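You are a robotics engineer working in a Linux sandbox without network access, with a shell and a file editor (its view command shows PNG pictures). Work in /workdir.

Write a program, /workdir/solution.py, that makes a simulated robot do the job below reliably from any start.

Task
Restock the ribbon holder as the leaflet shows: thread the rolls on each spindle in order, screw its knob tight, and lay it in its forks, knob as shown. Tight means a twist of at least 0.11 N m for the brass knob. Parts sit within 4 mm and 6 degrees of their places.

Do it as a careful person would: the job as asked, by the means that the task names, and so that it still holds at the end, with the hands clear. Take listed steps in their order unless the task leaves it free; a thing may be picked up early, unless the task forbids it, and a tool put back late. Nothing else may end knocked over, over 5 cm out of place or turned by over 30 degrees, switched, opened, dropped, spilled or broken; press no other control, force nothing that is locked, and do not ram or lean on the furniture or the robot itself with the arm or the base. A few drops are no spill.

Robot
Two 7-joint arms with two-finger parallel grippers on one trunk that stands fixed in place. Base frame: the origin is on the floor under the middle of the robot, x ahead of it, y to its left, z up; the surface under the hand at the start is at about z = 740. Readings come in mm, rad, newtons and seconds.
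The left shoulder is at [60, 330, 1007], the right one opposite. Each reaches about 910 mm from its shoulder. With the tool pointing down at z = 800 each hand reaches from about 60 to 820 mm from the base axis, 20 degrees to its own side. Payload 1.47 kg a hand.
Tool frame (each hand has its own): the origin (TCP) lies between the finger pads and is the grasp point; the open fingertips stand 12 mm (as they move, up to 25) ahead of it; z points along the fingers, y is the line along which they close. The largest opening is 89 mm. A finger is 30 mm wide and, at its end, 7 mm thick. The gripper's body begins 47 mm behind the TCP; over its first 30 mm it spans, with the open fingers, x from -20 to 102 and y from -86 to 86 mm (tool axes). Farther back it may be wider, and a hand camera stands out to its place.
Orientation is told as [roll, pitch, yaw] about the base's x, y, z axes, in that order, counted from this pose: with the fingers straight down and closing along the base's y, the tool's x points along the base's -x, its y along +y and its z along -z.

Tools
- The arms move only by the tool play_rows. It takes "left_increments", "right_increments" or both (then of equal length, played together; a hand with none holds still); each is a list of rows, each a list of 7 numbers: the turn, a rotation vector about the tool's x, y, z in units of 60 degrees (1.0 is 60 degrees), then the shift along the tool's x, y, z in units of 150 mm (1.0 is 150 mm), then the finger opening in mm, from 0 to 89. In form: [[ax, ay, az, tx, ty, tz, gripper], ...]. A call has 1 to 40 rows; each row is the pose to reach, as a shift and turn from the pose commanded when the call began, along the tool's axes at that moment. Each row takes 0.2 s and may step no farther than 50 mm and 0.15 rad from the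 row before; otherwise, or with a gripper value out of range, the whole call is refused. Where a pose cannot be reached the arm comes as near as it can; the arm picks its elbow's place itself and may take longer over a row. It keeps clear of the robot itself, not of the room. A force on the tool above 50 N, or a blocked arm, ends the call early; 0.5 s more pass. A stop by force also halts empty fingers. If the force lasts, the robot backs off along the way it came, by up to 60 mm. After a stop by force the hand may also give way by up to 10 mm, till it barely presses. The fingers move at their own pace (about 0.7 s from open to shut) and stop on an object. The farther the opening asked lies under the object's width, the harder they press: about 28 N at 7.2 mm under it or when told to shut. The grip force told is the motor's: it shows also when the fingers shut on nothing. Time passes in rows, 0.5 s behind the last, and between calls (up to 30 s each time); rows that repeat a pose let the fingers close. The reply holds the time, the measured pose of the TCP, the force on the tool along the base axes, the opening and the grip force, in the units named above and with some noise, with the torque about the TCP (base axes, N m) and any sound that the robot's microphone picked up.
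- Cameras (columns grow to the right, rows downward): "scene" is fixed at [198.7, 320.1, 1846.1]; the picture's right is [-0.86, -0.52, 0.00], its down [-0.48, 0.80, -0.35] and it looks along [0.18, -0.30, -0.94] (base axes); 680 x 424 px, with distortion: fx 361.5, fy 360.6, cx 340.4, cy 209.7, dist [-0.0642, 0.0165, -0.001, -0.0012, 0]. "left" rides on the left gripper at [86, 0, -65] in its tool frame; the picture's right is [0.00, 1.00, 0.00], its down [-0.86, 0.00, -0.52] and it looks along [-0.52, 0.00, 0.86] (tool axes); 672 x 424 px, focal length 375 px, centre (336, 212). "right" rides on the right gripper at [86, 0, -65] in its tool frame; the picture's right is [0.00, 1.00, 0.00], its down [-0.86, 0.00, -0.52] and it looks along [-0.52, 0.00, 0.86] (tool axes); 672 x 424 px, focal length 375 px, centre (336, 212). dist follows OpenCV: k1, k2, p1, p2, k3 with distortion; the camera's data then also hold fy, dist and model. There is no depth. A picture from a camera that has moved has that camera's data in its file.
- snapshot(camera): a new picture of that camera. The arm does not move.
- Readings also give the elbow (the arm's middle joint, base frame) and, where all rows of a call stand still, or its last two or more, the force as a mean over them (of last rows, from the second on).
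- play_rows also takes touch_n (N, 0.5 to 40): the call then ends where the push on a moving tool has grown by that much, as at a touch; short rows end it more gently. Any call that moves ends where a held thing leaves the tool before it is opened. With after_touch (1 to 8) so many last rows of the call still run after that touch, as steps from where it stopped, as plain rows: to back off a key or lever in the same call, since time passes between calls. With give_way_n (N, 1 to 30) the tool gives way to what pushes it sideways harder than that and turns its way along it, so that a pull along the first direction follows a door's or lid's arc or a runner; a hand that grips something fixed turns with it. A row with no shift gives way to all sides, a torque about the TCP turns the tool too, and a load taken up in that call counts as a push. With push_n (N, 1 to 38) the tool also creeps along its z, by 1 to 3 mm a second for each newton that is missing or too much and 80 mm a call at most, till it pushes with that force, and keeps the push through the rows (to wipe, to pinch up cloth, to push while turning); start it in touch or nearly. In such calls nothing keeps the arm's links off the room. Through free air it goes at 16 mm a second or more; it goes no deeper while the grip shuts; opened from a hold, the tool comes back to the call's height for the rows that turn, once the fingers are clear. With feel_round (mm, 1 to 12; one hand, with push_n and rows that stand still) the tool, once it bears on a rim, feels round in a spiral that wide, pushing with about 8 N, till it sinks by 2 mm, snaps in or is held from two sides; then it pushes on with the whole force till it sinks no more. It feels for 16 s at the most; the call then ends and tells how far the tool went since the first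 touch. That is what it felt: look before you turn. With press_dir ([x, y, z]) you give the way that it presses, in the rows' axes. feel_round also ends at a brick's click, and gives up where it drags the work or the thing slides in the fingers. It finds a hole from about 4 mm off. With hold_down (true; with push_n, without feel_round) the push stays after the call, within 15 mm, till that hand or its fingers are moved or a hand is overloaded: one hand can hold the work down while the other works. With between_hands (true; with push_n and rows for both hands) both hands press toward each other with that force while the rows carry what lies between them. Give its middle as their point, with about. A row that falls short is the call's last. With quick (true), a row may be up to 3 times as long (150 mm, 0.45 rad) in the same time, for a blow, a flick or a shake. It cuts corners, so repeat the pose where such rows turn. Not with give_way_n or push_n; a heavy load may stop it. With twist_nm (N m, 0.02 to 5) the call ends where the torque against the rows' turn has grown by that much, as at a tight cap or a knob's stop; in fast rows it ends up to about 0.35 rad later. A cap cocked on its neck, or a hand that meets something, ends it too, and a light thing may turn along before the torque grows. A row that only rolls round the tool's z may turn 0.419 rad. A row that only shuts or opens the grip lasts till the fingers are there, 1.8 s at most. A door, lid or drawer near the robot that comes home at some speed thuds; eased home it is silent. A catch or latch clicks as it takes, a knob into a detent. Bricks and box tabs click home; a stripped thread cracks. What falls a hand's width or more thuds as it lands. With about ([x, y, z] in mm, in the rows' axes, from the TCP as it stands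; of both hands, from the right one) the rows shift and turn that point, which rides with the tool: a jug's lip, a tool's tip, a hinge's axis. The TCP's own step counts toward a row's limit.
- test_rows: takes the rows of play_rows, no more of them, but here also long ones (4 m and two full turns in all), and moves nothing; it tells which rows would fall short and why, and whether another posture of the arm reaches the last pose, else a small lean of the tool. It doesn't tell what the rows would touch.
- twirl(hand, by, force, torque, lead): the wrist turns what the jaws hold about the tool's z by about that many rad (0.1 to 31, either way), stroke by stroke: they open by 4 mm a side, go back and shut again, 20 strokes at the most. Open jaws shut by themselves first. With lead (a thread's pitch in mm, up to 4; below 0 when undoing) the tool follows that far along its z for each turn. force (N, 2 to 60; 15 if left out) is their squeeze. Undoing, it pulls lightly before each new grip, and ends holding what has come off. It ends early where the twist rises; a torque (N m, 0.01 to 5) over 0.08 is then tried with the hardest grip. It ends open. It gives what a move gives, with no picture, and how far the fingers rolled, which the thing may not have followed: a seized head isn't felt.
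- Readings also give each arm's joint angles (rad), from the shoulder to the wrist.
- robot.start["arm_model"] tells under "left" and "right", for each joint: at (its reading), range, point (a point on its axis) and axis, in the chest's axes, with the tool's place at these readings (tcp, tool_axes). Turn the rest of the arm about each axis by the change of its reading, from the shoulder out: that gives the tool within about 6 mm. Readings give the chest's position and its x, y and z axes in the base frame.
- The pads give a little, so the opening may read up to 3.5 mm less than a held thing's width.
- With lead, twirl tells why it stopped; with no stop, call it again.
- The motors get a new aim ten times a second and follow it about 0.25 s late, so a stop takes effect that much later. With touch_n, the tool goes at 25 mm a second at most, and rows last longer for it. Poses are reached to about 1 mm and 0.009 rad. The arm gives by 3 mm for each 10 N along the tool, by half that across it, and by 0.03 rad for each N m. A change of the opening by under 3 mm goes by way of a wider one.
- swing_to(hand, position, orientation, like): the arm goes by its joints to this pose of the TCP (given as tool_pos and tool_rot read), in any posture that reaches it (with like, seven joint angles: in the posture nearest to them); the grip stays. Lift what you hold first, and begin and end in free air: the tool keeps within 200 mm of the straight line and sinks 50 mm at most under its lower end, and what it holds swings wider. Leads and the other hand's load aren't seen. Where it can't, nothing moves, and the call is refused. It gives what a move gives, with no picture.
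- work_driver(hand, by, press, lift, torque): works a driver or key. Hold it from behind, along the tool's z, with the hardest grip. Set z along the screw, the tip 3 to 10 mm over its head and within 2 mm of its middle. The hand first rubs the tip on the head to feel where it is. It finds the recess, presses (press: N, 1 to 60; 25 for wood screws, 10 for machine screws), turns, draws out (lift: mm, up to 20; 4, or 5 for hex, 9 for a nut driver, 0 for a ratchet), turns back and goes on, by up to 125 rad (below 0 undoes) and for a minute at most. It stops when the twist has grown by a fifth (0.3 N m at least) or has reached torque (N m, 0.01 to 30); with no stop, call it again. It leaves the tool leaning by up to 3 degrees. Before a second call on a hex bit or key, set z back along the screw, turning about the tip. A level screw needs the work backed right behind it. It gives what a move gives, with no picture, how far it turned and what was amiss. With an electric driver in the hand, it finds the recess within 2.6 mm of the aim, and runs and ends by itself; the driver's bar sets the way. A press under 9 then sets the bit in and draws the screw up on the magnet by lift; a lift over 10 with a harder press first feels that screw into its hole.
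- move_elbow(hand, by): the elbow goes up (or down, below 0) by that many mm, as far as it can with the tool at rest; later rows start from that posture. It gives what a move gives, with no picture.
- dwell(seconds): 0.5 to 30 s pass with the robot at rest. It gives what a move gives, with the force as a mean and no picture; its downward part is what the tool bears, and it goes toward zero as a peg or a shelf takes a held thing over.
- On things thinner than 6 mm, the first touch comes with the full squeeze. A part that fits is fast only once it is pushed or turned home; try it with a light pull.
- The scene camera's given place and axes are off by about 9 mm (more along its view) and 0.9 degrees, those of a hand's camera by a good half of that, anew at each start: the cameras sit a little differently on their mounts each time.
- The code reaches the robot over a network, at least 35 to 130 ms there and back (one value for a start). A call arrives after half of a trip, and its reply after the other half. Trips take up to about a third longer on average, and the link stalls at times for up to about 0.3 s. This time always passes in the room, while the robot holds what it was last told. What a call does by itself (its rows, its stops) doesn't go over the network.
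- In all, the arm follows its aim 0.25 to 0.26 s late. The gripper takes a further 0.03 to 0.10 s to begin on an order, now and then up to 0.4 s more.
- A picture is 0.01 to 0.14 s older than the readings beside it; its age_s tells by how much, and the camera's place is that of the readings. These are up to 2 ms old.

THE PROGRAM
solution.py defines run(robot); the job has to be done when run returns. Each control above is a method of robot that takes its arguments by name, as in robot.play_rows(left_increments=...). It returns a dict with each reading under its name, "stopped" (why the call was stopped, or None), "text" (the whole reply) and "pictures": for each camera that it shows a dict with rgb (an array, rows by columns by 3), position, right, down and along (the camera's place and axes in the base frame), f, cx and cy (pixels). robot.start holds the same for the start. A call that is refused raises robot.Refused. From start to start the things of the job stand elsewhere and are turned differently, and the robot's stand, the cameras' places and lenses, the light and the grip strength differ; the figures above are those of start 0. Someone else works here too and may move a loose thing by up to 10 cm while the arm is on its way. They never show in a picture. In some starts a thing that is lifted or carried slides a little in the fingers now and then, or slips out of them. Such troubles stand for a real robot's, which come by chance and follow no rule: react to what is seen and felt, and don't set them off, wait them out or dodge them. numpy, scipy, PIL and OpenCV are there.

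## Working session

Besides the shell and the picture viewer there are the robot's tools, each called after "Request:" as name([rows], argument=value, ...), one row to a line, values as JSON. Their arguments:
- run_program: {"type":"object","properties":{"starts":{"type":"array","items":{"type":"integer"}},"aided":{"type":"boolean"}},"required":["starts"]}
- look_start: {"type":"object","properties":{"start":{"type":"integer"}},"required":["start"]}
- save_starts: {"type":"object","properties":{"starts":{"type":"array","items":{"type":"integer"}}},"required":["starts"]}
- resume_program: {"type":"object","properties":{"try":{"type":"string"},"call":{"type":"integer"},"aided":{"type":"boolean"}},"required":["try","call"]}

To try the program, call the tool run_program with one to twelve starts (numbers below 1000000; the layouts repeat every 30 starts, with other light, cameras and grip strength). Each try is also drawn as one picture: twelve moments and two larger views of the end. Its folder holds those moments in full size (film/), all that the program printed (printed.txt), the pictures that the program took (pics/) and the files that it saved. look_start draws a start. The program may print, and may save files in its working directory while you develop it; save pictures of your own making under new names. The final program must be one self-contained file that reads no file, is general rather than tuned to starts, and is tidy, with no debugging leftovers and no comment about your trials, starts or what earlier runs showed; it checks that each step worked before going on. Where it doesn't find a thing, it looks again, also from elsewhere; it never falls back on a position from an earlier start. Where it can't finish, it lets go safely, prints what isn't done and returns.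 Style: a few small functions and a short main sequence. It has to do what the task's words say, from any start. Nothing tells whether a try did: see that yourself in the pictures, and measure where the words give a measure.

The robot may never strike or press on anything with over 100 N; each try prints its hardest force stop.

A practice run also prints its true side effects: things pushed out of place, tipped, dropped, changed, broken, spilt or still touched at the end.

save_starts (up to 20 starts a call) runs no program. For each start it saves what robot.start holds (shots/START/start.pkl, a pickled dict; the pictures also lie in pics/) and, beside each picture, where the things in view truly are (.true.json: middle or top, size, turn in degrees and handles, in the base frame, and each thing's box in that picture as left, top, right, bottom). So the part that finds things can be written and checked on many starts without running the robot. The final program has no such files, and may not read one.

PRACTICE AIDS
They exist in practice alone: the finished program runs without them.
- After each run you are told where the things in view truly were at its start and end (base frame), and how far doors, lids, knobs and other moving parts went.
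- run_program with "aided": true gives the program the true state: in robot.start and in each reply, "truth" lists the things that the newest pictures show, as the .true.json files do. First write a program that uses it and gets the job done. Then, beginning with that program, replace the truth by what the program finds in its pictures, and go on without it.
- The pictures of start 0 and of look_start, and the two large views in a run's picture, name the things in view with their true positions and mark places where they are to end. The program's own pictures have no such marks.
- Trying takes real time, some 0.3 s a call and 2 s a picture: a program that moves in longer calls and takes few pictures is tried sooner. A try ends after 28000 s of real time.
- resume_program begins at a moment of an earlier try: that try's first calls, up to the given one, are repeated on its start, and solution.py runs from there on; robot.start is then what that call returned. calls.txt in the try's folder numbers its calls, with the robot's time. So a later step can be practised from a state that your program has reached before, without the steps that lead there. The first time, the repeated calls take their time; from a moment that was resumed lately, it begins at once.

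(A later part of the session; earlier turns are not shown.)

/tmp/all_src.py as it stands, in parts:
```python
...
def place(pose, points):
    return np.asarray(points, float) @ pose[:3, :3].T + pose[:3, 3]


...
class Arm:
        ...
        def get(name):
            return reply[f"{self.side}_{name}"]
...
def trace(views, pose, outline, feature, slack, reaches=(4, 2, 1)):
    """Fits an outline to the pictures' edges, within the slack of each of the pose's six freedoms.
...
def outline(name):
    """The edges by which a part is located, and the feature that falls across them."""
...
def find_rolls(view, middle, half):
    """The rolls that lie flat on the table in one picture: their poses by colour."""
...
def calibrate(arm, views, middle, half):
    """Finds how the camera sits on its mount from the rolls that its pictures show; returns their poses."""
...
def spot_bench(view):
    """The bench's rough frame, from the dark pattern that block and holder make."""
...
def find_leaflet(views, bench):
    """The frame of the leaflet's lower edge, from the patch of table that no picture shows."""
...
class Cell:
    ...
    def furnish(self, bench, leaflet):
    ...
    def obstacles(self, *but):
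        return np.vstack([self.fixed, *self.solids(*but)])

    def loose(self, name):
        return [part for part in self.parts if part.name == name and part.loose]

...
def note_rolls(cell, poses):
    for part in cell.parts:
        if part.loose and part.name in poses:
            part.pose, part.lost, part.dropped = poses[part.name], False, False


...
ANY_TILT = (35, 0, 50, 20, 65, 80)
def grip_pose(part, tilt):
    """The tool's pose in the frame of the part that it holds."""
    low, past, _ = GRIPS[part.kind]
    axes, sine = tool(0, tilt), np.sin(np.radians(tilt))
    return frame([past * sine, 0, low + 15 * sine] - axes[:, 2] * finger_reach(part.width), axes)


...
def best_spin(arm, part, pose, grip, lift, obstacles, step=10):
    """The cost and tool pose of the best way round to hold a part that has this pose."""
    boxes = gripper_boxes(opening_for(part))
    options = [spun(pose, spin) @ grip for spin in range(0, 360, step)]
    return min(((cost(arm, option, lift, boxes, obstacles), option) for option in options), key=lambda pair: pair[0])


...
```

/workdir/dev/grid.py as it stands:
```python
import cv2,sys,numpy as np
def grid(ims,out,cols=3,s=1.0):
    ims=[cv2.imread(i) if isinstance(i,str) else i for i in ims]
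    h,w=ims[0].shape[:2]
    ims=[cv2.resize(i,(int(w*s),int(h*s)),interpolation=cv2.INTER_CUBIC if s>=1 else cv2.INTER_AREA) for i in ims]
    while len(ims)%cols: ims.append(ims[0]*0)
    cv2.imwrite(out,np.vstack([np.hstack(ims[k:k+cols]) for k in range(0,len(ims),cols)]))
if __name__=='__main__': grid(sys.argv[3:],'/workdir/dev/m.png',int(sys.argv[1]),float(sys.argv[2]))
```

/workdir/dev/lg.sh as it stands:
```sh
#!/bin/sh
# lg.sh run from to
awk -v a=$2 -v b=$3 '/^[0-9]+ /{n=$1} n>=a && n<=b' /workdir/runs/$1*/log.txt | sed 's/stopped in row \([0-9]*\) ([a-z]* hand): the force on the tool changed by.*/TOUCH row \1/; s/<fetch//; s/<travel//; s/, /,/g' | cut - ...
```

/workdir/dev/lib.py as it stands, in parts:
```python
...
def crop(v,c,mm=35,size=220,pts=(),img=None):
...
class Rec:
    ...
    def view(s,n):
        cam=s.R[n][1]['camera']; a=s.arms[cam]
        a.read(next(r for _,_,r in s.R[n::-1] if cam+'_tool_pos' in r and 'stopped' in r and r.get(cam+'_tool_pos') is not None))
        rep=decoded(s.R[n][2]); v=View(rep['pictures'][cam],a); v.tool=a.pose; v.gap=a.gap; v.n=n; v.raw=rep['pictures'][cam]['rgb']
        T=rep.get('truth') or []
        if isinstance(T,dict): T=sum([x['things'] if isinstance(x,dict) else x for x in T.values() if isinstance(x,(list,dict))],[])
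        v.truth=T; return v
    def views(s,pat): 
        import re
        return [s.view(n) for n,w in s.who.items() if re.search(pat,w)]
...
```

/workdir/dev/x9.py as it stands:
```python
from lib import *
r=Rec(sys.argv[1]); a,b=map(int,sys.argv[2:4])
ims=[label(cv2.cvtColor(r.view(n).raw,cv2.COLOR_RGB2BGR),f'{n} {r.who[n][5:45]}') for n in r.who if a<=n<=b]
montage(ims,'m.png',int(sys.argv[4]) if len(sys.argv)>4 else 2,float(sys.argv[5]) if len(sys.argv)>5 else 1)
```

```bash
cd /workdir; dev/lg.sh 021_start81 1 60 230 | grep -v "^    trace" | head -70; echo ...; dev/lg.sh 021_start81 180 215 230; cat runs/021_start81*/printed.txt
```

```text
1 t7 r fly<look_at<survey 33 [230.0,-638.8,1101.2] F [-0.1,-0.2,-0.5] gap 88.7 q [-0.5,-0.5,-0.4,2.1,-0.2,1.5,0.0] ez 1287 
2 t15 l fly<look_at<survey 34 [561.6,99.8,1209.8] F [-0.4,0.8,-0.4] gap 88.9 q [0.9,-0.1,-0.4,1.6,-0.3,1.1,0.6] ez 1304 
3 snapshot look<look_at<survey
4 t18 l fly<look_at<tour<survey 14 [512.9,371.2,1159.3] F [-0.2,-0.3,0.3] gap 88.9 q [0.8,-0.3,-0.5,1.9,-0.7,1.4,1.4] ez 1299 
5 snapshot look<look_at<tour<survey
6 t23 l fly<look_at<tour<survey 17 [486.8,243.5,984.1] F [-0.7,0.3,1.2] gap 88.9 q [0.8,0.0,-0.3,2.0,-0.5,1.4,2.1] ez 1301 
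7 snapshot look<look_at<tour<survey
8 t27 l fly<look_at<tour<survey 19 [513.5,224.7,991.6] F [0.7,0.0,0.5] gap 88.9 q [0.9,-0.4,-0.6,2.5,-0.7,0.6,0.8] ez 1296 
9 snapshot look<look_at<tour<survey
10 t32 l fly<look_at<tour<survey 23 [489.1,322.9,984.8] F [0.0,0.0,1.1] gap 88.9 q [1.4,-1.0,-1.3,2.2,-0.5,1.2,-1.1] ez 1181 
11 snapshot look<look_at<tour<survey
12 t38 l fly<straighten<look_at<tour<survey 24 [445.7,226.9,1177.8] F [-0.6,0.6,-0.3] gap 88.9 q [1.3,-0.3,-0.8,1.6,-0.2,1.7,0.2] ez 1294 
13 t40 l swing<straighten<look_at<tour<survey 0 [446.2,226.2,1176.6] F [0.2,0.3,0.0] gap 88.9 q [0.4,-0.2,-0.1,1.6,-0.0,1.7,0.0] ez 1304 
14 t44 l fly<look_at<tour<survey 20 [518.2,380.8,1160.4] F [0.0,0.4,-0.3] gap 88.9 q [0.2,-0.1,-0.6,1.7,0.5,1.5,-1.6] ez 1302 
15 snapshot look<look_at<tour<survey
16 t52 l fly<look_at<tour<survey 23 [231.7,639.4,1100.2] F [-0.2,-1.2,-0.2] gap 88.9 q [-0.4,-0.5,-0.5,2.1,-0.2,1.5,0.0] ez 1288 
17 t58 r fly<look_at<tour<survey 30 [512.0,-142.9,1156.2] F [-0.4,-0.9,-0.2] gap 88.7 q [0.2,0.1,0.5,1.5,-0.6,1.7,1.7] ez 1295 
18 snapshot look<look_at<tour<survey
19 t62 r fly<look_at<tour<survey 17 [487.2,-16.8,985.9] F [1.1,0.1,0.3] gap 88.7 q [0.4,0.5,0.6,1.3,-0.6,1.8,2.5] ez 1233 
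20 snapshot look<look_at<tour<survey
21 t67 r fly<look_at<tour<survey 19 [513.2,4.2,990.2] F [0.1,0.1,0.0] gap 88.7 q [0.0,0.1,0.7,2.1,-0.6,0.7,1.2] ez 1298 
22 snapshot look<look_at<tour<survey
23 t72 r fly<look_at<tour<survey 22 [489.8,-95.2,984.6] F [0.2,-0.6,-0.4] gap 88.7 q [-0.0,-0.1,0.3,2.2,0.7,0.9,-1.6] ez 1303 
24 snapshot look<look_at<tour<survey
25 t75 r fly<look_at<tour<survey 10 [516.3,-153.1,1158.6] F [0.6,0.0,-0.7] gap 88.7 q [-0.2,-0.2,0.3,1.8,0.6,1.3,-1.2] ez 1304 
26 snapshot look<look_at<tour<survey
    locate knob True (array([387.1,-24.7,756.5]),array([0.,0.,1.]))
    locate knob True (array([334.6,-92.4,756.5]),array([0.,0.,1.]))
    locate spindle True (array([385.1,139.6,831.5]),array([0.,0.,1.]))
    locate spindle True (array([463.3,281. ,831.5]),array([0.,0.,1.]))
    plan_fetch spindle left tilt 0 polar [ 376.8  -30.4 -122.     0.     0.    30.4] stretch 326 stopover None
27 t86 r fly<confirm<seat_spindle 24 [230.6,-639.7,1103.1] F [-0.4,-1.2,-0.5] gap 88.7 q [-0.9,-0.4,-0.1,2.1,-0.1,1.5,-0.1] ez 1295 
28 t92 l fly<confirm<seat_spindle 21 [384.2,184.2,985.4] F [0.7,-0.4,-0.3] gap 56.0 q [0.1,-0.4,0.3,2.4,0.1,1.2,0.3] ez 1293 
29 snapshot look<confirm<seat_spindle
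30 t93 l fly<confirm<seat_spindle 6 [387.2,94.7,985.2] F [-0.2,-0.5,0.6] gap 56.0 q [0.2,-0.3,0.4,2.2,0.1,1.2,0.5] ez 1300 
31 snapshot look<confirm<seat_spindle
    locate spindle True (array([384.1,138.6,831.5]),array([0.,0.,1.]))
    best_trace spindle [ 0.7  0.7  0.   0.   0.  12.2] 0.71 at [384.8 139.3 740. ]
32 t96 l fly<take<seat_spindle 5 [383.7,140.6,971.2] F [0.9,0.0,0.4] gap 56.0 q [0.2,-0.3,0.3,2.4,0.1,1.1,0.5] ez 1301 
33 t100 l move<take<seat_spindle 10 [385.4,139.4,884.5] F [1.3,0.5,-0.6] gap 56.0 q [0.2,-0.2,0.4,2.5,0.1,0.8,0.5] ez 1305 
34 t101 l grip<take<seat_spindle 2 [385.4,139.4,884.6] F [-0.5,-0.3,0.6] gap 13.1 q [0.2,-0.2,0.4,2.5,0.1,0.8,0.5] ez 1305 
35 snapshot look<take<seat_spindle
36 t103 l move<take<seat_spindle 5 [385.9,139.0,909.3] F [0.4,0.3,-0.1] gap 13.1 q [0.2,-0.2,0.4,2.5,0.1,0.9,0.5] ez 1302 
37 t105 l fly<seat_spindle 7 [472.6,174.4,931.6] F [-1.2,0.3,-1.2] gap 13.1 q [0.1,-0.1,0.3,2.2,0.0,1.0,0.2] ez 1302 
38 t106 l move<insert_hex<seat_spindle 2 [471.2,163.0,931.6] F [-0.2,0.2,-2.4] gap 13.1 q [0.1,-0.0,0.3,2.2,0.0,1.0,0.2] ez 1302 
39 t110 l move<insert_hex<seat_spindle 16 [470.5,164.4,899.2] F [0.0,-0.4,-0.2] gap 13.1 q [0.1,-0.0,0.3,2.3,0.0,0.9,0.2] ez 1300 TOUCH row 16
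40 t111 l insert_hex<seat_spindle 3 [471.3,152.6,908.8] F [0.5,1.4,-1.0] gap 13.1 q [0.2,0.1,0.3,2.1,-0.2,1.1,0.4] ez 1294 
41 t113 l move<insert_hex<seat_spindle 11 [470.8,152.5,897.1] F [-0.3,-0.5,-0.4] gap 13.1 q [0.2,0.1,0.3,2.2,-0.2,1.0,0.4] ez 1295 TOUCH row 10
42 t117 l insert_hex<seat_spindle 16 [471.3,175.0,894.2] F [-0.7,-0.6,-0.9] gap 13.1 q [0.1,-0.0,0.3,2.3,0.0,0.9,0.2] ez 1298 
43 t119 l move<insert_hex<seat_spindle 7 [470.9,175.1,888.5] F [-0.4,-0.1,0.1] gap 13.1 q [0.1,0.0,0.3,2.3,0.0,0.9,0.2] ez 1300 TOUCH row 6
44 t120 l grip<release<seat_spindle 2 [470.9,175.2,888.5] F [-0.4,-0.7,0.7] gap 53.4 q [0.1,0.0,0.3,2.3,0.0,0.9,0.2] ez 1300 
45 t122 l move<release<seat_spindle 5 [472.2,175.1,983.2] F [-0.3,0.0,0.3] gap 53.4 q [0.1,-0.1,0.3,2.1,0.0,1.1,0.2] ez 1304 
46 t125 l fly<look_at<look_round<stands_in<seat_spindle 11 [399.2,125.8,1016.2] F [0.2,-0.7,-0.3] gap 53.4 q [0.2,-0.7,0.5,2.6,-0.0,0.7,0.6] ez 1265 
47 snapshot look<look_at<look_round<stands_in<seat_spindle
48 t127 l fly<look_at<look_round<stands_in<seat_spindle 8 [398.8,225.0,1016.9] F [1.0,-0.7,-0.8] gap 53.4 q [0.2,-0.8,0.2,2.8,-0.0,0.7,0.4] ez 1239 
49 snapshot look<look_at<look_round<stands_in<seat_spindle
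    stud_contrast 0.53
    stud_contrast 0.73
    plan_fetch spindle left tilt 0 polar [ 406.4   -6.9 -122.     0.     0.     6.9] stretch 353 stopover None
50 t130 l fly<confirm<seat_spindle 11 [463.0,324.1,984.9] F [-0.4,-0.4,-0.4] gap 55.9 q [0.1,-0.2,-0.1,2.2,-0.0,1.1,0.0] ez 1304 
51 snapshot look<confirm<seat_spindle
52 t132 l fly<confirm<seat_spindle 7 [463.9,236.2,984.7] F [0.1,0.1,-0.3] gap 55.9 q [0.2,-0.2,0.1,2.2,0.0,1.1,0.2] ez 1306 
53 snapshot look<confirm<seat_spindle
    locate spindle True (array([463.4,281.9,831.5]),array([0.,0.,1.]))
    best_trace spindle [ 0.3 -0.1  0.   0.   0.  45.8] 0.73 at [463.8 281.8 740. ]
54 t135 l fly<take<seat_spindle 6 [463.3,282.9,971.2] F [-0.3,-0.6,-0.5] gap 55.9 q [0.1,-0.2,0.0,2.2,-0.0,1.1,0.0] ez 1304 
55 t139 l move<take<seat_spindle 10 [464.0,281.4,884.2] F [0.4,-0.5,-0.2] gap 55.9 q [0.1,-0.1,0.0,2.4,-0.0,0.8,0.1] ez 1304 
56 t140 l grip<take<seat_spindle 2 [464.0,281.4,884.3] F [-0.1,0.7,-0.2] gap 13.3 q [0.1,-0.1,0.0,2.4,-0.0,0.8,0.1] ez 1304 
57 snapshot look<take<seat_spindle
58 t142 l move<take<seat_spindle 5 [464.3,281.9,908.7] F [0.9,0.0,-1.2] gap 13.3 q [0.1,-0.1,0.0,2.4,-0.0,0.9,0.0] ez 1303 
...
180 t392 l move<slide_on<thread_roll 2 [469.7,182.2,968.3] F [0.5,0.8,-0.1] gap 52.0 q [0.8,-0.2,-0.6,2.3,0.6,1.0,-1.8] ez 1303 
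181 t396 l move<slide_on<thread_roll 19 [469.9,183.5,883.0] F [-0.1,-0.1,0.3] gap 52.0 q [0.8,0.0,-0.7,2.4,0.8,0.9,-2.1] ez 1301 
182 t398 l grip<release<thread_roll 2 [469.9,183.5,883.0] F [-0.2,0.5,0.4] gap 65.5 q [0.8,0.0,-0.7,2.4,0.8,0.9,-2.1] ez 1301 
183 t399 l move<release<thread_roll 6 [468.8,181.3,985.9] F [0.7,-0.5,-1.0] gap 65.5 q [0.7,-0.2,-0.6,2.3,0.6,1.0,-1.8] ez 1302 
184 snapshot look<thread_roll
    shows blue green True
    plan_fetch purple left tilt 35 polar [ 613.    -5.4 -237.1   -0.6    0.   -94.6] stretch 566 stopover None
185 t404 l fly<confirm<thread_roll 14 [668.6,273.5,824.1] F [0.3,-0.8,0.2] gap 67.7 q [0.3,0.9,-0.6,1.4,1.0,1.4,-2.3] ez 1164 
186 snapshot look<confirm<thread_roll
    locate purple True (array([669.8,266.8,749.8]),array([0.,0.,1.]))
187 t405 l fly<take<thread_roll 4 [671.5,273.1,824.9] F [-0.1,-0.5,-0.2] gap 67.7 q [0.3,0.9,-0.6,1.3,1.0,1.5,-2.3] ez 1161 
188 t408 l move<take<thread_roll 7 [672.0,273.0,770.6] F [-0.1,0.3,0.8] gap 67.7 q [0.3,1.0,-0.6,1.3,1.1,1.4,-2.4] ez 1134 
189 t410 l grip<take<thread_roll 2 [672.0,273.1,770.6] F [-0.1,-0.2,-0.5] gap 51.6 q [0.3,1.0,-0.6,1.3,1.1,1.4,-2.4] ez 1138 
190 t411 l move<take<thread_roll 5 [672.4,272.6,795.8] F [-0.1,-0.4,0.1] gap 51.6 q [0.3,0.9,-0.6,1.4,1.1,1.4,-2.3] ez 1148 
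191 t415 l fly<thread_roll 16 [470.9,181.7,966.2] F [0.8,-0.5,-0.7] gap 51.6 q [0.8,-0.2,-0.7,2.3,0.6,1.0,-1.8] ez 1300 
192 snapshot look<check_hold<thread_roll
    best_trace purple [ 0.2  0.9 -0.7 -0.   0.  -0. ] 0.98 at [470.7 175.1 934.9]
193 t416 l move<slide_on<thread_roll 2 [470.2,181.2,968.5] F [-0.3,0.7,-0.2] gap 51.6 q [0.8,-0.2,-0.7,2.3,0.6,1.0,-1.8] ez 1303 
194 t420 l move<slide_on<thread_roll 15 [469.6,183.0,903.1] F [0.8,0.4,-0.1] gap 51.6 q [0.8,-0.1,-0.7,2.4,0.8,0.9,-2.0] ez 1303 
195 t421 l grip<release<thread_roll 2 [469.6,183.0,903.3] F [-0.3,-0.2,0.7] gap 65.6 q [0.8,-0.1,-0.7,2.4,0.8,0.9,-2.0] ez 1303 
196 t423 l move<release<thread_roll 5 [470.1,183.3,984.6] F [0.6,0.0,0.6] gap 65.6 q [0.8,-0.2,-0.7,2.3,0.6,1.0,-1.7] ez 1304 
197 snapshot look<thread_roll
    shows purple blue True
!!! Stopped: no hand can get at the white. Not in place: white,pink,teal,black,gold,brown,knob,knob
198 t454 l move<let_go 2 [470.2,183.3,985.6] F [-0.3,-0.3,-0.6] gap 65.6 q [0.8,-0.2,-0.7,2.3,0.6,1.0,-1.7] ez 1302 
199 t455 r move<let_go 2 [230.9,-639.4,1103.3] F [-0.2,-1.0,0.0] gap 88.7 q [-0.9,-0.4,-0.1,2.1,-0.1,1.5,-0.1] ez 1297 
[59 t144] seat_spindle: the spindle slipped out of the fingers
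[133 t297] thread_roll: the yellow slipped out of the fingers
[197 t423] Stopped: no hand can get at the white. Not in place: white, pink, teal, black, gold, brown, knob, knob
end 199 454.9
```

```bash
cd /workdir; dev/lg.sh 021_start71 1 80 230 | grep -v "^    trace" | head -90; cat runs/021_start71*/printed.txt
```

```text
1 t7 r fly<look_at<survey 32 [230.9,-641.0,1100.8] F [0.0,0.2,-0.7] gap 88.8 q [-0.1,-0.6,-0.7,2.0,-0.4,1.6,0.2] ez 1275 
2 t14 l fly<look_at<survey 33 [560.8,98.7,1209.4] F [0.8,0.3,0.7] gap 88.9 q [0.6,-0.1,-0.1,1.6,-0.3,1.1,0.6] ez 1303 
3 snapshot look<look_at<survey
4 t18 l fly<look_at<tour<survey 15 [570.0,279.4,1160.9] F [0.0,-0.2,0.2] gap 88.9 q [0.5,0.0,-0.2,1.6,-0.5,1.4,1.4] ez 1300 
5 snapshot look<look_at<tour<survey
6 t22 l fly<look_at<tour<survey 17 [543.3,153.0,985.0] F [-0.5,0.5,-0.8] gap 88.9 q [0.7,0.3,-0.2,1.6,-0.4,1.5,2.1] ez 1268 
7 snapshot look<look_at<tour<survey
8 t27 l fly<look_at<tour<survey 19 [569.9,131.6,989.5] F [-0.6,0.5,0.4] gap 88.9 q [0.6,-0.0,-0.2,2.2,-0.4,0.5,0.8] ez 1303 
9 snapshot look<look_at<tour<survey
10 t32 l fly<look_at<tour<survey 22 [544.6,232.3,985.3] F [0.0,-1.3,-0.2] gap 88.9 q [0.4,0.0,-0.5,2.0,0.6,1.1,-1.8] ez 1298 
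11 snapshot look<look_at<tour<survey
12 t35 l fly<look_at<tour<survey 10 [574.5,286.6,1160.1] F [0.0,0.8,0.1] gap 88.9 q [0.4,0.0,-0.5,1.6,0.5,1.5,-1.4] ez 1301 
13 snapshot look<look_at<tour<survey
14 t42 l fly<look_at<tour<survey 23 [231.9,638.7,1099.3] F [-0.2,-0.7,0.1] gap 88.9 q [-0.2,-0.5,-0.6,2.1,-0.3,1.5,0.1] ez 1280 
15 t48 r fly<look_at<tour<survey 28 [566.9,-232.5,1159.8] F [-0.1,0.3,-1.3] gap 88.8 q [0.4,0.1,0.1,1.5,-0.5,1.5,1.5] ez 1294 
16 snapshot look<look_at<tour<survey
17 t52 r fly<look_at<tour<survey 17 [546.7,-108.8,984.4] F [0.2,-0.1,-0.1] gap 88.8 q [0.6,0.4,0.1,1.5,-0.5,1.6,2.2] ez 1252 
18 snapshot look<look_at<tour<survey
19 t56 r fly<look_at<tour<survey 19 [566.8,-88.5,990.5] F [-0.8,-0.3,0.3] gap 88.8 q [0.3,0.0,0.2,2.1,-0.5,0.6,0.9] ez 1299 
20 snapshot look<look_at<tour<survey
21 t62 r fly<look_at<tour<survey 22 [545.1,-187.5,985.0] F [-0.2,0.1,0.2] gap 88.8 q [0.1,0.0,-0.1,2.0,0.6,1.1,-1.7] ez 1300 
22 snapshot look<look_at<tour<survey
23 t64 r fly<look_at<tour<survey 10 [575.9,-245.7,1159.5] F [0.2,0.2,0.1] gap 88.8 q [0.1,0.0,-0.1,1.6,0.5,1.4,-1.3] ez 1300 
24 snapshot look<look_at<tour<survey
    locate knob True (array([580. ,-51.7,756.5]),array([0.,0.,1.]))
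    locate knob True (array([ 383. ,-135.6, 756.5]),array([0.,0.,1.]))
    locate spindle True (array([ 663.4,-147.3, 831.5]),array([0.,0.,1.]))
    locate spindle True (array([ 836.1,-463.6, 831.5]),array([0.,0.,1.]))
    plan_fetch knob right tilt 0 polar [ 590.    28.2 -224.6    0.     0.   -18.2] stretch 514 stopover None
25 t76 r fly<confirm<set_aside 25 [573.1,-6.0,984.3] F [0.0,-0.5,-0.2] gap 47.8 q [0.5,0.5,0.1,1.4,-0.0,1.3,0.4] ez 1243 
26 snapshot look<confirm<set_aside
27 t78 r fly<confirm<set_aside 6 [587.5,-95.5,985.3] F [1.0,-0.1,0.4] gap 47.8 q [0.4,0.4,0.0,1.5,-0.0,1.3,0.2] ez 1261 
28 snapshot look<confirm<set_aside
    locate knob True (array([580.1,-52.7,756.5]),array([0.,0.,1.]))
29 t81 r fly<take<set_aside 8 [579.2,-55.0,838.6] F [0.1,0.8,-0.2] gap 47.8 q [0.5,0.5,-0.0,1.7,-0.0,0.9,0.3] ez 1230 
30 t84 r move<take<set_aside 7 [580.7,-51.2,782.4] F [-0.1,0.1,1.1] gap 47.8 q [0.5,0.6,0.0,1.7,-0.0,0.8,0.3] ez 1211 
31 snapshot look<take<set_aside
32 t85 r move<settle<take<set_aside 2 [580.8,-52.9,782.4] F [0.0,0.5,0.2] gap 47.8 q [0.5,0.6,0.0,1.7,0.0,0.8,0.3] ez 1212 
33 t86 r move<settle<take<set_aside 2 [579.1,-52.8,782.3] F [0.9,-0.8,0.2] gap 47.8 q [0.5,0.6,0.0,1.7,-0.0,0.8,0.3] ez 1214 
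34 t88 r move<settle<take<set_aside 2 [580.1,-52.2,783.2] F [-0.2,0.3,1.2] gap 47.8 q [0.5,0.6,0.0,1.7,0.0,0.8,0.3] ez 1213 
35 t90 r grip<take<set_aside 2 [580.3,-51.8,784.6] F [-1.5,-0.8,4.0] gap 31.7 q [0.5,0.6,0.0,1.7,0.0,0.8,0.3] ez 1212 
36 t91 r move<take<set_aside 5 [581.0,-53.1,808.6] F [0.9,0.2,-0.8] gap 31.7 q [0.5,0.6,0.0,1.7,0.0,0.8,0.3] ez 1220 
37 t96 r fly<put_down<set_aside 19 [719.2,-191.0,810.5] F [-0.2,-0.1,0.4] gap 30.9 q [0.3,0.9,-0.1,1.2,0.1,1.1,0.7] ez 1152 
38 t98 r move<put_down<set_aside 11 [721.5,-190.4,787.9] F [-0.2,-1.1,0.8] gap 30.9 q [0.3,0.9,-0.1,1.2,0.1,1.0,0.7] ez 1142 TOUCH row 10
39 t100 r grip<release<put_down<set_aside 2 [720.9,-191.2,787.9] F [0.0,-0.6,0.1] gap 45.9 q [0.3,0.9,-0.1,1.2,0.1,1.0,0.7] ez 1142 
40 t101 r move<release<put_down<set_aside 4 [721.0,-192.5,858.6] F [0.5,0.6,0.0] gap 45.9 q [0.3,0.8,-0.1,1.1,0.1,1.2,0.7] ez 1167 
    plan_fetch spindle right tilt 0 polar [ 630.6   16.9 -122.2    0.     0.   -36.9] stretch 568 stopover None
41 t104 r fly<confirm<seat_spindle 9 [675.1,-106.0,983.7] F [-0.2,0.5,0.0] gap 55.6 q [0.4,0.7,-0.1,1.0,0.1,1.4,0.7] ez 1195 
42 snapshot look<confirm<seat_spindle
43 t106 r fly<confirm<seat_spindle 6 [645.2,-189.5,984.3] F [-0.3,0.1,-0.1] gap 55.6 q [0.3,0.5,-0.1,1.4,0.0,1.3,0.6] ez 1248 
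44 snapshot look<confirm<seat_spindle
    locate spindle True (array([ 664.3,-147.2, 831.5]),array([0.,0.,1.]))
    best_trace spindle [ -0.7  -0.1   0.    0.    0.  -27.6] 0.82 at [ 663.7 -147.3  740. ]
45 t108 r fly<take<seat_spindle 5 [664.0,-147.1,971.3] F [0.7,0.2,-0.2] gap 55.6 q [0.3,0.6,-0.1,1.2,0.0,1.3,0.6] ez 1224 
46 t112 r move<take<seat_spindle 10 [664.6,-148.3,883.8] F [0.3,-0.5,0.5] gap 55.6 q [0.3,0.6,-0.1,1.4,0.0,1.1,0.6] ez 1213 
47 t114 r grip<take<seat_spindle 2 [664.5,-148.2,883.8] F [-0.4,-0.3,0.2] gap 12.7 q [0.3,0.6,-0.1,1.4,0.0,1.1,0.6] ez 1213 
48 snapshot look<take<seat_spindle
49 t115 r move<take<seat_spindle 5 [664.2,-147.3,909.4] F [-0.2,1.1,-1.7] gap 12.7 q [0.3,0.6,-0.1,1.4,0.0,1.2,0.6] ez 1219 
50 t119 r fly<seat_spindle 14 [520.2,73.0,930.3] F [0.2,0.2,-2.3] gap 12.7 q [0.6,0.5,0.1,1.5,-0.1,1.2,0.6] ez 1234 
51 t120 r move<insert_hex<seat_spindle 2 [520.2,61.3,930.0] F [-0.4,-0.7,-2.0] gap 12.7 q [0.6,0.5,0.1,1.5,-0.1,1.2,0.6] ez 1242 
52 t123 r move<insert_hex<seat_spindle 15 [523.4,63.6,898.9] F [-0.1,-0.3,0.9] gap 12.7 q [0.6,0.5,0.1,1.5,-0.1,1.1,0.6] ez 1233 TOUCH row 15
53 t125 r insert_hex<seat_spindle 3 [521.8,52.5,908.1] F [-0.3,1.1,-1.6] gap 12.7 q [0.5,0.4,0.1,1.7,0.1,0.9,0.4] ez 1256 
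54 t128 r move<insert_hex<seat_spindle 11 [522.2,52.4,896.4] F [-0.3,-0.4,-0.4] gap 12.7 q [0.5,0.4,0.1,1.7,0.1,0.9,0.4] ez 1254 TOUCH row 11
55 t132 r insert_hex<seat_spindle 16 [522.0,74.0,893.0] F [0.2,0.8,-1.1] gap 12.7 q [0.6,0.6,0.1,1.5,-0.1,1.1,0.6] ez 1227 
56 t134 r move<insert_hex<seat_spindle 6 [522.3,75.4,887.9] F [-0.4,0.1,-0.2] gap 12.7 q [0.6,0.6,0.1,1.5,-0.1,1.1,0.6] ez 1228 TOUCH row 6
57 t135 r grip<release<seat_spindle 2 [522.3,75.4,887.8] F [-0.2,-0.2,0.4] gap 54.0 q [0.6,0.6,0.1,1.5,-0.1,1.1,0.6] ez 1228 
58 t137 r move<release<seat_spindle 5 [523.6,73.8,982.1] F [0.4,-0.6,0.2] gap 54.0 q [0.6,0.5,0.1,1.3,-0.1,1.3,0.6] ez 1240 
59 t145 r fly<look_at<look_round<stands_in<seat_spindle 36 [231.0,-638.1,1103.3] F [-0.1,0.0,-0.9] gap 54.0 q [-0.3,-0.5,-0.6,2.0,-0.3,1.6,0.1] ez 1286 
60 t152 l fly<look_at<look_round<stands_in<seat_spindle 30 [448.3,25.0,1017.6] F [0.0,0.6,-0.5] gap 88.9 q [0.3,-0.2,0.5,2.3,-0.4,0.7,1.0] ez 1302 
61 snapshot look<look_at<look_round<stands_in<seat_spindle
62 t154 l fly<look_at<look_round<stands_in<seat_spindle 7 [451.2,123.3,1015.7] F [-1.2,-0.5,-0.3] gap 88.9 q [0.4,-0.4,0.2,2.5,-0.3,0.6,0.8] ez 1295 
63 snapshot look<look_at<look_round<stands_in<seat_spindle
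    stud_contrast 0.38
    stud_contrast 0.66
    plan_fetch spindle right tilt 35 polar [ 776.7   -9.8 -118.1   -0.    -0.6   -0.2] stretch 574 stopover [-105.   164.7]
64 t161 l fly<confirm<seat_spindle 25 [228.2,639.9,1096.8] F [0.0,0.7,0.2] gap 88.9 q [-0.2,-0.6,-0.6,2.1,-0.3,1.6,0.1] ez 1276 
65 t168 r fly<confirm<seat_spindle 29 [832.4,-416.4,982.8] F [-0.4,0.4,0.1] gap 55.9 q [0.1,0.7,-0.3,1.3,0.2,0.6,-0.0] ez 1195 
66 snapshot look<confirm<seat_spindle
67 t170 r fly<confirm<seat_spindle 6 [816.1,-508.2,984.5] F [-0.2,-0.4,0.2] gap 55.9 q [-0.1,0.7,-0.2,1.3,0.3,0.6,-0.2] ez 1198 
68 snapshot look<confirm<seat_spindle
    locate spindle False (array([ 836.1,-463.6, 831.5]),array([0.,0.,1.]))
69 t172 r fly<look_at<seek<seat_spindle 6 [727.7,-465.3,1020.7] F [0.1,0.4,0.0] gap 55.9 q [-0.1,0.3,-0.2,1.7,0.3,0.6,-0.4] ez 1263 
70 snapshot look<look_at<seek<seat_spindle
71 t174 r fly<look_at<seek<seat_spindle 7 [818.4,-375.9,1016.2] F [-0.9,-0.2,0.0] gap 55.9 q [0.0,0.6,-0.2,1.3,0.2,0.6,-0.2] ez 1218 
72 snapshot look<look_at<seek<seat_spindle
73 t176 r fly<look_at<seek<seat_spindle 8 [798.2,-543.6,1012.0] F [-0.8,0.1,0.9] gap 55.9 q [-0.3,0.6,-0.1,1.3,0.4,0.6,-0.6] ez 1217 
74 snapshot look<look_at<seek<seat_spindle
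    locate spindle False (array([ 836.1,-463.6, 831.5]),array([0.,0.,1.]))
75 t182 r fly<look_at<tour<seek<seat_spindle 26 [229.5,-637.6,1099.9] F [0.3,0.0,-0.3] gap 55.9 q [-0.5,-0.5,-0.4,2.1,-0.2,1.5,-0.0] ez 1289 
76 t188 l fly<look_at<tour<seek<seat_spindle 29 [414.3,65.6,1039.5] F [0.0,0.2,0.2] gap 88.9 q [0.3,-0.3,0.5,2.3,-0.4,1.0,1.3] ez 1296 
[100 t232] Stopped: the spindle is nowhere to be seen. Not in place: red, orange, yellow, green, blue, purple, white, pink, teal, black, gold, brown, knob, knob, spindle
end 102 234.2
```

```bash
cd /workdir/dev; cat > /tmp/t1.py <<'E'
from lib import *
r=Rec('021_start81'); cell=r.cell
V=r.views('survey')
B=spot_bench(V[0])
for k,a in r.arms.items():
    own=[v for v in V[1:] if v.arm is a]
    poses=calibrate(a,own,place(B,[80,0,0])[:2],(270,540)); note_rolls(cell,poses)
    print(k,{n:p[:2,3].round(0).tolist() for n,p in poses.items()})
cell.furnish(cell.arms[0].bench,find_leaflet(V[1:],cell.arms[0].bench))
print(cell.bench[:3,3],cell.leaflet[:3,3], np.degrees(np.arctan2(cell.leaflet[1,0],cell.leaflet[0,0])))
for t in max((v.truth for v in V),key=len): print(t['name'],t.get('centre'))
w=cell.loose('white')[0]
print(w.pose)
r.view(197)
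for a in cell.arms:
    for tilt in ANY_TILT:
        g=grip_pose(w,tilt)
        print(a.side,tilt,best_spin(a,w,w.pose,g,25,cell.obstacles(w))[0])
E
PYTHONPATH=. python3 /tmp/t1.py; python3 x9.py 021_start81 5 15 3 0.8
```

```text
Traceback (most recent call last):
  File "/tmp/t1.py", line 1, in <module>
    from lib import *
  File "/workdir/dev/lib.py", line 1, in <module>
    import pickle,sys,glob,types,json,os,numpy as np,cv2,warnings
ModuleNotFoundError: No module named 'cv2'
```

View /workdir/dev/m.png

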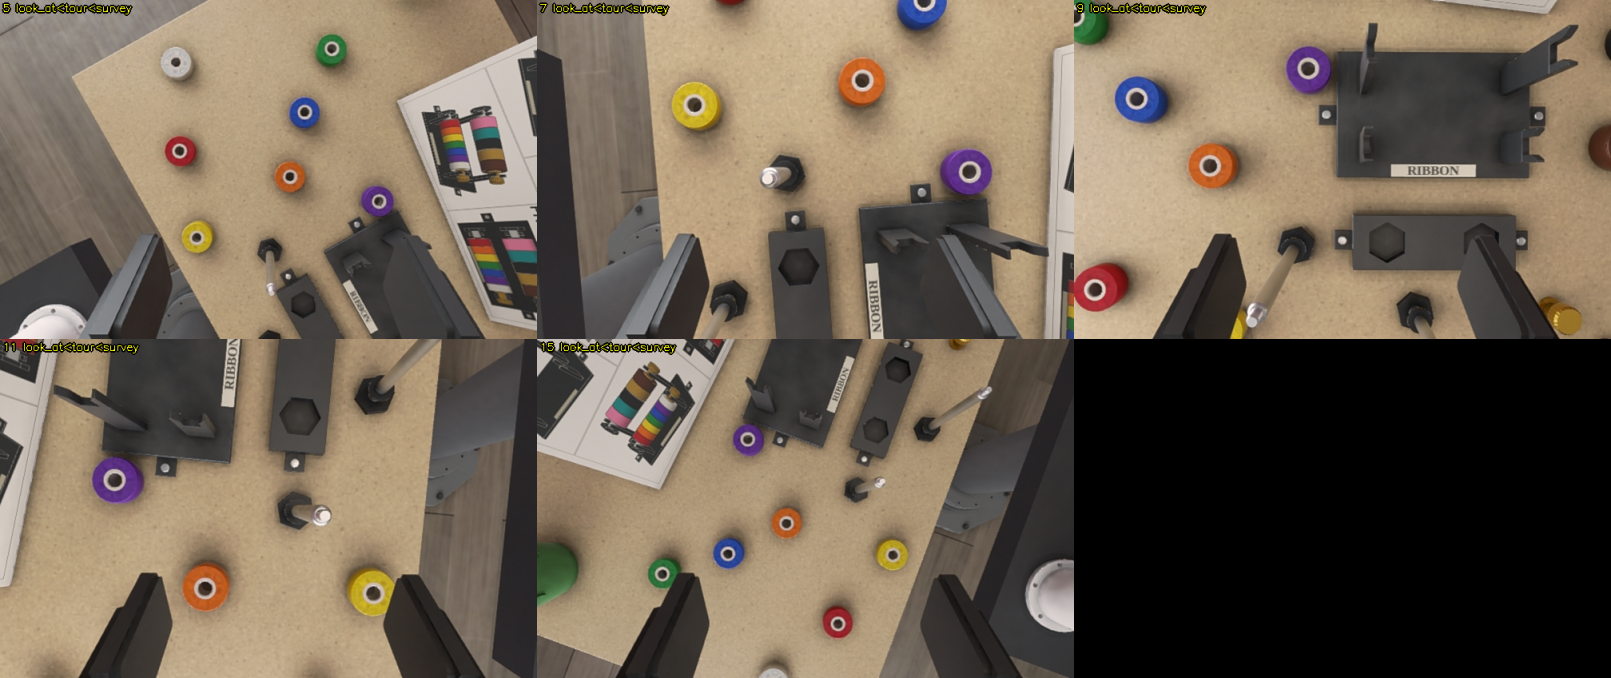

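```bash
cd /workdir/dev; cp /tmp/t1.py t1.py; python3 t1.py
```

```text
left {'blue': [633.0, 462.0], 'green': [727.0, 534.0], 'orange': [557.0, 378.0], 'purple': [669.0, 267.0], 'red': [415.0, 509.0], 'white': [782.0, 244.0], 'yellow': [368.0, 366.0]}
right {'black': [707.0, -117.0], 'brown': [583.0, -99.0], 'gold': [410.0, -222.0], 'pink': [692.0, -228.0], 'teal': [537.0, -219.0]}
[469.8 120.2 740. ] [769.8 192.2 740. ] -5.999692521912236
silver spindle [464.0, 282.0, 831.0]
narrow ribbon roll [416.0, 509.0, 750.0]
narrow ribbon roll [558.0, 379.0, 750.0]
narrow ribbon roll [369.0, 366.0, 750.0]
narrow ribbon roll [727.0, 534.0, 750.0]
narrow ribbon roll [634.0, 462.0, 750.0]
narrow ribbon roll [670.0, 267.0, 750.0]
narrow ribbon roll [485.0, 643.0, 750.0]
silver spindle [385.0, 140.0, 831.0]
wide ribbon roll [692.0, -229.0, 754.0]
wide ribbon roll [537.0, -219.0, 754.0]
wide ribbon roll [708.0, -118.0, 754.0]
wide ribbon roll [410.0, -222.0, 754.0]
wide ribbon roll [583.0, -99.0, 754.0]
brass knob [337.0, -93.0, 756.0]
brass knob [388.0, -25.0, 756.0]
[[  1.    0.    0.  782.5]
 [  0.    1.    0.  243.6]
 [  0.    0.    1.  740. ]
 [  0.    0.    0.    1. ]]
left 35 inf
left 0 inf
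left 50 inf
left 20 inf
left 65 inf
left 80 inf
right 35 inf
right 0 inf
right 50 inf
right 20 inf
right 65 inf
right 80 inf
```

```bash
cd /workdir/dev; cat > t1.py <<'E'
from lib import *
r=Rec('021_start81'); cell=r.cell
V=r.views('survey')
B=spot_bench(V[0]); ims=[]
for v in V[1:]:
    m=v.arm.mount.copy(); v.arm.mount=np.zeros(6)
    f=find_rolls(v,place(B,[80,0,0])[:2],(270,540))
    if 'white' in f:
        p=f['white']; print(v.n,p[:3,3], trace([v],p,*outline('white'),(9,9,9,0,0,0),(2,1.5,1))[1])
        ims.append(crop(v,place(p,19.6*Z),60,300,[(place(p,outline('white')[0][:,:3]),(0,0,255))]))
    v.arm.mount=m
montage(ims,'m.png',4,1)
E
python3 t1.py
```

```text
5 [488.8 637.  740. ] 1.0
7 [775.  240.4 740. ] 0.7857142857142857
```

View /workdir/dev/m.png

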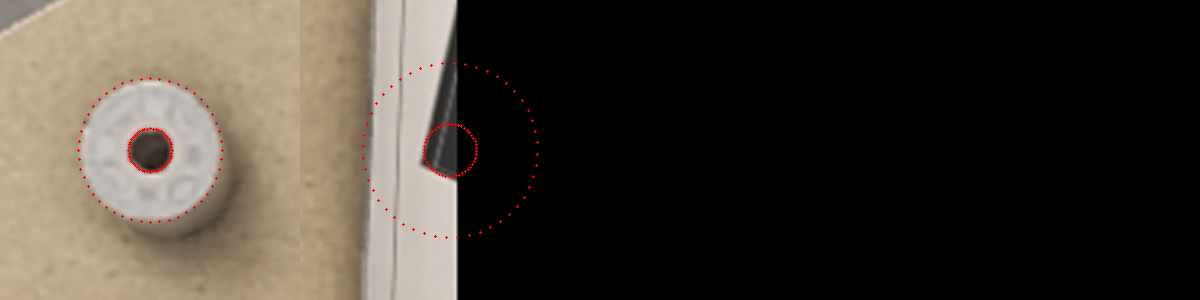

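```bash
cd /workdir; grep -h -B3 -A1 "<screw_knob\| screw_knob" runs/021_start73*/log.txt | grep -i "screw_knob 0\|set_on_stud\|!!!" | cut -c1-420 | head -50
```

```text
168 t343 l move<touch<set_on_stud<put_knob_on<screw_knob 2 [571.9, 125.6, 1020.5] F [0.6, -0.9, -0.7] gap 31.3 q [-0.1, 0.3, 0.5, 1.6, -0.1, 1.3, -0.2] ez 1276 
169 t345 l move<touch<set_on_stud<put_knob_on<screw_knob 3 [566.6, 120.4, 974.1] F [0.5, -0.1, -0.8] gap 31.3 q [-0.1, 0.3, 0.5, 1.7, -0.2, 1.2, -0.2] ez 1274 
170 t346 l move<settle<touch<set_on_stud<put_knob_on<screw_knob 2 [566.5, 118.3, 974.6] F [0.7, 0.3, -0.9] gap 31.3 q [-0.1, 0.3, 0.5, 1.7, -0.2, 1.2, -0.2] ez 1273 
171 t347 l move<settle<touch<set_on_stud<put_knob_on<screw_knob 2 [566.5, 118.4, 974.6] F [0.5, 0.0, -0.8] gap 31.3 q [-0.1, 0.3, 0.5, 1.7, -0.2, 1.2, -0.2] ez 1273 
172 t348 l move<settle<touch<set_on_stud<put_knob_on<screw_knob 2 [565.7, 118.7, 973.3] F [-0.9, 0.3, -0.1] gap 31.3 q [-0.1, 0.3, 0.5, 1.7, -0.2, 1.2, -0.2] ez 1275 
173 t349 l move<settle<touch<set_on_stud<put_knob_on<screw_knob 2 [566.8, 118.6, 974.2] F [-0.7, -0.1, -1.1] gap 31.3 q [-0.1, 0.3, 0.5, 1.7, -0.2, 1.2, -0.2] ez 1275 
174 t350 l move<settle<touch<set_on_stud<put_knob_on<screw_knob 2 [565.7, 119.4, 974.0] F [-0.1, 0.1, -0.9] gap 31.3 q [-0.1, 0.3, 0.5, 1.7, -0.2, 1.2, -0.2] ez 1274 
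175 t352 l move<touch<set_on_stud<put_knob_on<screw_knob 14 [566.5, 119.1, 969.0] F [-0.2, -0.5, 0.1] gap 31.3 q [-0.1, 0.3, 0.5, 1.7, -0.2, 1.2, -0.2] ez 1274 stopped in row 9 (left hand): the force on the tool changed by as much as was asked; the commanded pose now lies on the row's line, as far along as th
176 t353 l move<touch<set_on_stud<put_knob_on<screw_knob 2 [566.1, 119.1, 974.1] F [0.0, -0.5, -0.5] gap 31.3 q [-0.1, 0.3, 0.5, 1.7, -0.2, 1.2, -0.2] ez 1273 
177 t354 l move<touch<set_on_stud<put_knob_on<screw_knob 2 [570.8, 125.3, 973.8] F [0.7, 0.3, -1.7] gap 31.3 q [-0.1, 0.3, 0.5, 1.7, -0.2, 1.2, -0.2] ez 1272 
178 t355 l move<settle<touch<set_on_stud<put_knob_on<screw_knob 2 [571.6, 124.8, 973.7] F [0.2, 0.1, -0.8] gap 31.3 q [-0.1, 0.3, 0.5, 1.7, -0.2, 1.2, -0.2] ez 1273 
179 t358 l move<touch<set_on_stud<put_knob_on<screw_knob 13 [572.6, 124.2, 968.9] F [-0.4, -0.2, 0.1] gap 31.3 q [-0.1, 0.3, 0.5, 1.7, -0.2, 1.2, -0.2] ez 1272 stopped in row 9 (left hand): the force on the tool changed by as much as was asked; the commanded pose now lies on the row's line, as far along as th
180 t359 l move<touch<set_on_stud<put_knob_on<screw_knob 2 [573.6, 123.7, 973.8] F [0.1, 0.8, -0.3] gap 31.3 q [-0.1, 0.3, 0.5, 1.7, -0.2, 1.2, -0.2] ez 1272 
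181 t360 l move<touch<set_on_stud<put_knob_on<screw_knob 2 [572.4, 125.5, 974.2] F [0.4, 0.3, -1.4] gap 31.3 q [-0.1, 0.3, 0.5, 1.7, -0.2, 1.2, -0.2] ez 1272 
182 t361 l move<settle<touch<set_on_stud<put_knob_on<screw_knob 2 [573.3, 124.7, 974.5] F [0.4, -0.1, -1.5] gap 31.3 q [-0.1, 0.3, 0.5, 1.7, -0.2, 1.2, -0.2] ez 1269 
183 t362 l move<settle<touch<set_on_stud<put_knob_on<screw_knob 2 [572.3, 125.4, 974.2] F [0.2, 0.2, -0.8] gap 31.3 q [-0.1, 0.3, 0.5, 1.7, -0.2, 1.2, -0.2] ez 1273 
184 t363 l move<settle<touch<set_on_stud<put_knob_on<screw_knob 2 [573.5, 124.7, 973.6] F [-0.5, 0.0, -0.8] gap 31.3 q [-0.1, 0.3, 0.5, 1.7, -0.2, 1.2, -0.2] ez 1273 
185 t364 l move<settle<touch<set_on_stud<put_knob_on<screw_knob 2 [573.2, 124.9, 974.8] F [1.1, -0.2, -0.4] gap 31.3 q [-0.1, 0.3, 0.5, 1.7, -0.2, 1.2, -0.2] ez 1272 
186 t366 l move<touch<set_on_stud<put_knob_on<screw_knob 13 [572.7, 124.9, 969.1] F [0.4, -1.1, -0.5] gap 31.3 q [-0.1, 0.3, 0.5, 1.7, -0.2, 1.2, -0.2] ez 1272 stopped in row 8 (left hand): the force on the tool changed by as much as was asked; the commanded pose now lies on the row's line, as far along as th
187 t367 l move<touch<set_on_stud<put_knob_on<screw_knob 2 [572.8, 125.1, 973.4] F [0.2, -0.3, -0.5] gap 31.3 q [-0.1, 0.3, 0.5, 1.7, -0.2, 1.2, -0.2] ez 1273 
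188 t368 l move<touch<set_on_stud<put_knob_on<screw_knob 2 [572.3, 126.4, 974.1] F [-0.1, 0.4, -0.8] gap 31.3 q [-0.1, 0.3, 0.5, 1.7, -0.2, 1.2, -0.2] ez 1273 
189 t371 l move<touch<set_on_stud<put_knob_on<screw_knob 13 [572.0, 125.5, 965.7] F [-0.4, -1.2, -0.2] gap 31.3 q [-0.1, 0.3, 0.5, 1.7, -0.2, 1.2, -0.2] ez 1271 stopped in row 10 (left hand): the force on the tool changed by as much as was asked; the commanded pose now lies on the row's line, as far along as t
190 t434 l screw_knob 0 [571.1, 126.7, 962.8] F [-0.4, 0.2, -0.1] gap 47.6 q [-0.2, 0.3, 0.6, 1.7, -0.2, 1.2, -3.1] ez 1269  fingers rolled: 18.675 strokes: 7
191 t495 l screw_knob 0 [571.8, 130.1, 962.6] F [0.0, 0.3, 0.7] gap 47.6 q [-0.1, 0.3, 0.5, 1.7, -0.1, 1.2, -2.8] ez 1270  fingers rolled: 15.359 strokes: 6
192 t529 l screw_knob 0 [571.0, 130.2, 963.1] F [0.2, 0.0, -0.1] gap 47.6 q [0.3, 0.3, 0.1, 1.7, -0.0, 1.2, 0.6] ez 1273 the twist at the wrist rose to the torque asked for fingers rolled: 3.752 strokes: 4
!!! screw_knob: the knob did not come tight
201 t555 l screw_knob 0 [571.2, 125.5, 963.9] F [0.2, -0.1, -0.4] gap 47.7 q [0.3, 0.3, 0.1, 1.7, -0.0, 1.2, 0.2] ez 1275 the twist at the wrist rose to the torque asked for fingers rolled: 0.035 strokes: 2
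!!! screw_knob: the knob did not come tight
212 t583 l screw_knob 0 [571.5, 125.3, 962.4] F [-0.1, -0.2, 0.3] gap 47.5 q [0.4, 0.3, 0.0, 1.7, -0.0, 1.2, 0.2] ez 1275 the twist at the wrist rose to the torque asked for fingers rolled: 0.035 strokes: 2
314 t792 r swing<straighten<confirm<fetch<put_knob_on<screw_knob 0 [446.9, -227.0, 1176.7] F [-0.1, 0.4, 0.7] gap 72.3 q [0.3, -0.2, -0.1, 1.6, -0.0, 1.7, 0.0] ez 1305 
321 t812 l swing<straighten<take<fetch<put_knob_on<screw_knob 0 [446.6, 226.3, 1176.5] F [1.0, -0.3, -0.6] gap 47.9 q [0.3, -0.2, -0.1, 1.6, -0.0, 1.7, 0.0] ez 1303 
344 t855 l move<touch<set_on_stud<put_knob_on<screw_knob 2 [569.5, 14.9, 1021.1] F [-0.7, 0.1, -1.1] gap 31.4 q [0.7, 0.4, -0.2, 1.3, 0.1, 1.4, -0.4] ez 1251 
345 t856 l move<touch<set_on_stud<put_knob_on<screw_knob 3 [565.8, 9.6, 973.3] F [-0.4, 0.2, -0.4] gap 31.4 q [0.7, 0.4, -0.2, 1.4, 0.1, 1.3, -0.4] ez 1246 
346 t857 l move<settle<touch<set_on_stud<put_knob_on<screw_knob 2 [566.7, 10.5, 975.1] F [0.0, 0.7, -0.7] gap 31.4 q [0.7, 0.4, -0.2, 1.4, 0.1, 1.3, -0.4] ez 1250 
347 t858 l move<settle<touch<set_on_stud<put_knob_on<screw_knob 2 [566.6, 10.5, 974.7] F [-0.2, 0.1, -0.8] gap 31.4 q [0.7, 0.4, -0.2, 1.4, 0.1, 1.3, -0.4] ez 1250 
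348 t859 l move<settle<touch<set_on_stud<put_knob_on<screw_knob 2 [565.5, 11.3, 974.8] F [-0.5, -0.2, -0.5] gap 31.4 q [0.7, 0.4, -0.2, 1.4, 0.1, 1.3, -0.4] ez 1248 
349 t860 l move<settle<touch<set_on_stud<put_knob_on<screw_knob 2 [566.6, 10.4, 974.8] F [0.3, -0.2, -0.2] gap 31.4 q [0.7, 0.4, -0.2, 1.4, 0.1, 1.3, -0.4] ez 1250 
350 t862 l move<settle<touch<set_on_stud<put_knob_on<screw_knob 2 [566.5, 10.5, 974.5] F [0.8, -0.2, -0.4] gap 31.4 q [0.7, 0.4, -0.2, 1.4, 0.1, 1.3, -0.4] ez 1250 
351 t864 l move<touch<set_on_stud<put_knob_on<screw_knob 13 [566.4, 10.7, 969.3] F [0.5, -0.3, -0.9] gap 31.4 q [0.7, 0.4, -0.2, 1.5, 0.1, 1.2, -0.4] ez 1252 stopped in row 8 (left hand): the force on the tool changed by as much as was asked; the commanded pose now lies on the row's line, as far along as th
352 t865 l move<touch<set_on_stud<put_knob_on<screw_knob 2 [565.9, 11.0, 975.1] F [0.5, -0.3, -0.8] gap 31.4 q [0.7, 0.4, -0.2, 1.4, 0.1, 1.3, -0.4] ez 1249 
353 t866 l move<touch<set_on_stud<put_knob_on<screw_knob 2 [572.7, 15.4, 974.0] F [-0.2, 0.9, -0.4] gap 31.4 q [0.7, 0.5, -0.2, 1.4, 0.1, 1.3, -0.4] ez 1243 
354 t867 l move<settle<touch<set_on_stud<put_knob_on<screw_knob 2 [571.7, 15.9, 974.0] F [-0.6, -0.3, -1.1] gap 31.4 q [0.7, 0.5, -0.2, 1.4, 0.1, 1.3, -0.4] ez 1249 
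355 t868 l move<settle<touch<set_on_stud<put_knob_on<screw_knob 2 [572.5, 16.9, 974.9] F [-0.3, 1.0, 0.0] gap 31.4 q [0.7, 0.5, -0.2, 1.4, 0.1, 1.3, -0.4] ez 1249 
356 t869 l move<settle<touch<set_on_stud<put_knob_on<screw_knob 2 [571.4, 15.0, 974.3] F [0.1, 0.5, -0.6] gap 31.4 q [0.7, 0.5, -0.2, 1.4, 0.1, 1.3, -0.4] ez 1250 
357 t870 l move<settle<touch<set_on_stud<put_knob_on<screw_knob 2 [573.1, 15.8, 974.2] F [0.9, -0.5, -0.8] gap 31.4 q [0.7, 0.5, -0.2, 1.4, 0.1, 1.3, -0.4] ez 1248 
358 t871 l move<settle<touch<set_on_stud<put_knob_on<screw_knob 2 [571.9, 15.7, 974.3] F [0.8, 0.0, -0.2] gap 31.4 q [0.7, 0.4, -0.2, 1.4, 0.1, 1.3, -0.4] ez 1251 
359 t874 l move<touch<set_on_stud<put_knob_on<screw_knob 13 [571.3, 15.6, 965.8] F [-1.3, 0.5, 0.3] gap 31.4 q [0.7, 0.4, -0.2, 1.5, 0.1, 1.2, -0.4] ez 1249 stopped in row 11 (left hand): the force on the tool changed by as much as was asked; the commanded pose now lies on the row's line, as far along as t
360 t936 l screw_knob 0 [571.2, 19.5, 963.8] F [-0.4, -0.6, -0.1] gap 46.5 q [0.1, 0.5, 0.5, 1.4, -0.2, 1.3, -2.6] ez 1243  fingers rolled: 18.151 strokes: 7
361 t999 l screw_knob 0 [572.2, 18.8, 964.1] F [0.9, -0.5, -0.4] gap 47.6 q [0.1, 0.5, 0.6, 1.4, -0.3, 1.3, -2.8] ez 1239  fingers rolled: 15.882 strokes: 6
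362 t1033 l screw_knob 0 [571.6, 17.8, 963.7] F [0.3, 0.8, -0.3] gap 47.6 q [0.5, 0.4, 0.1, 1.5, -0.0, 1.2, 0.6] ez 1249 the twist at the wrist rose to the torque asked for fingers rolled: 3.752 strokes: 4
```

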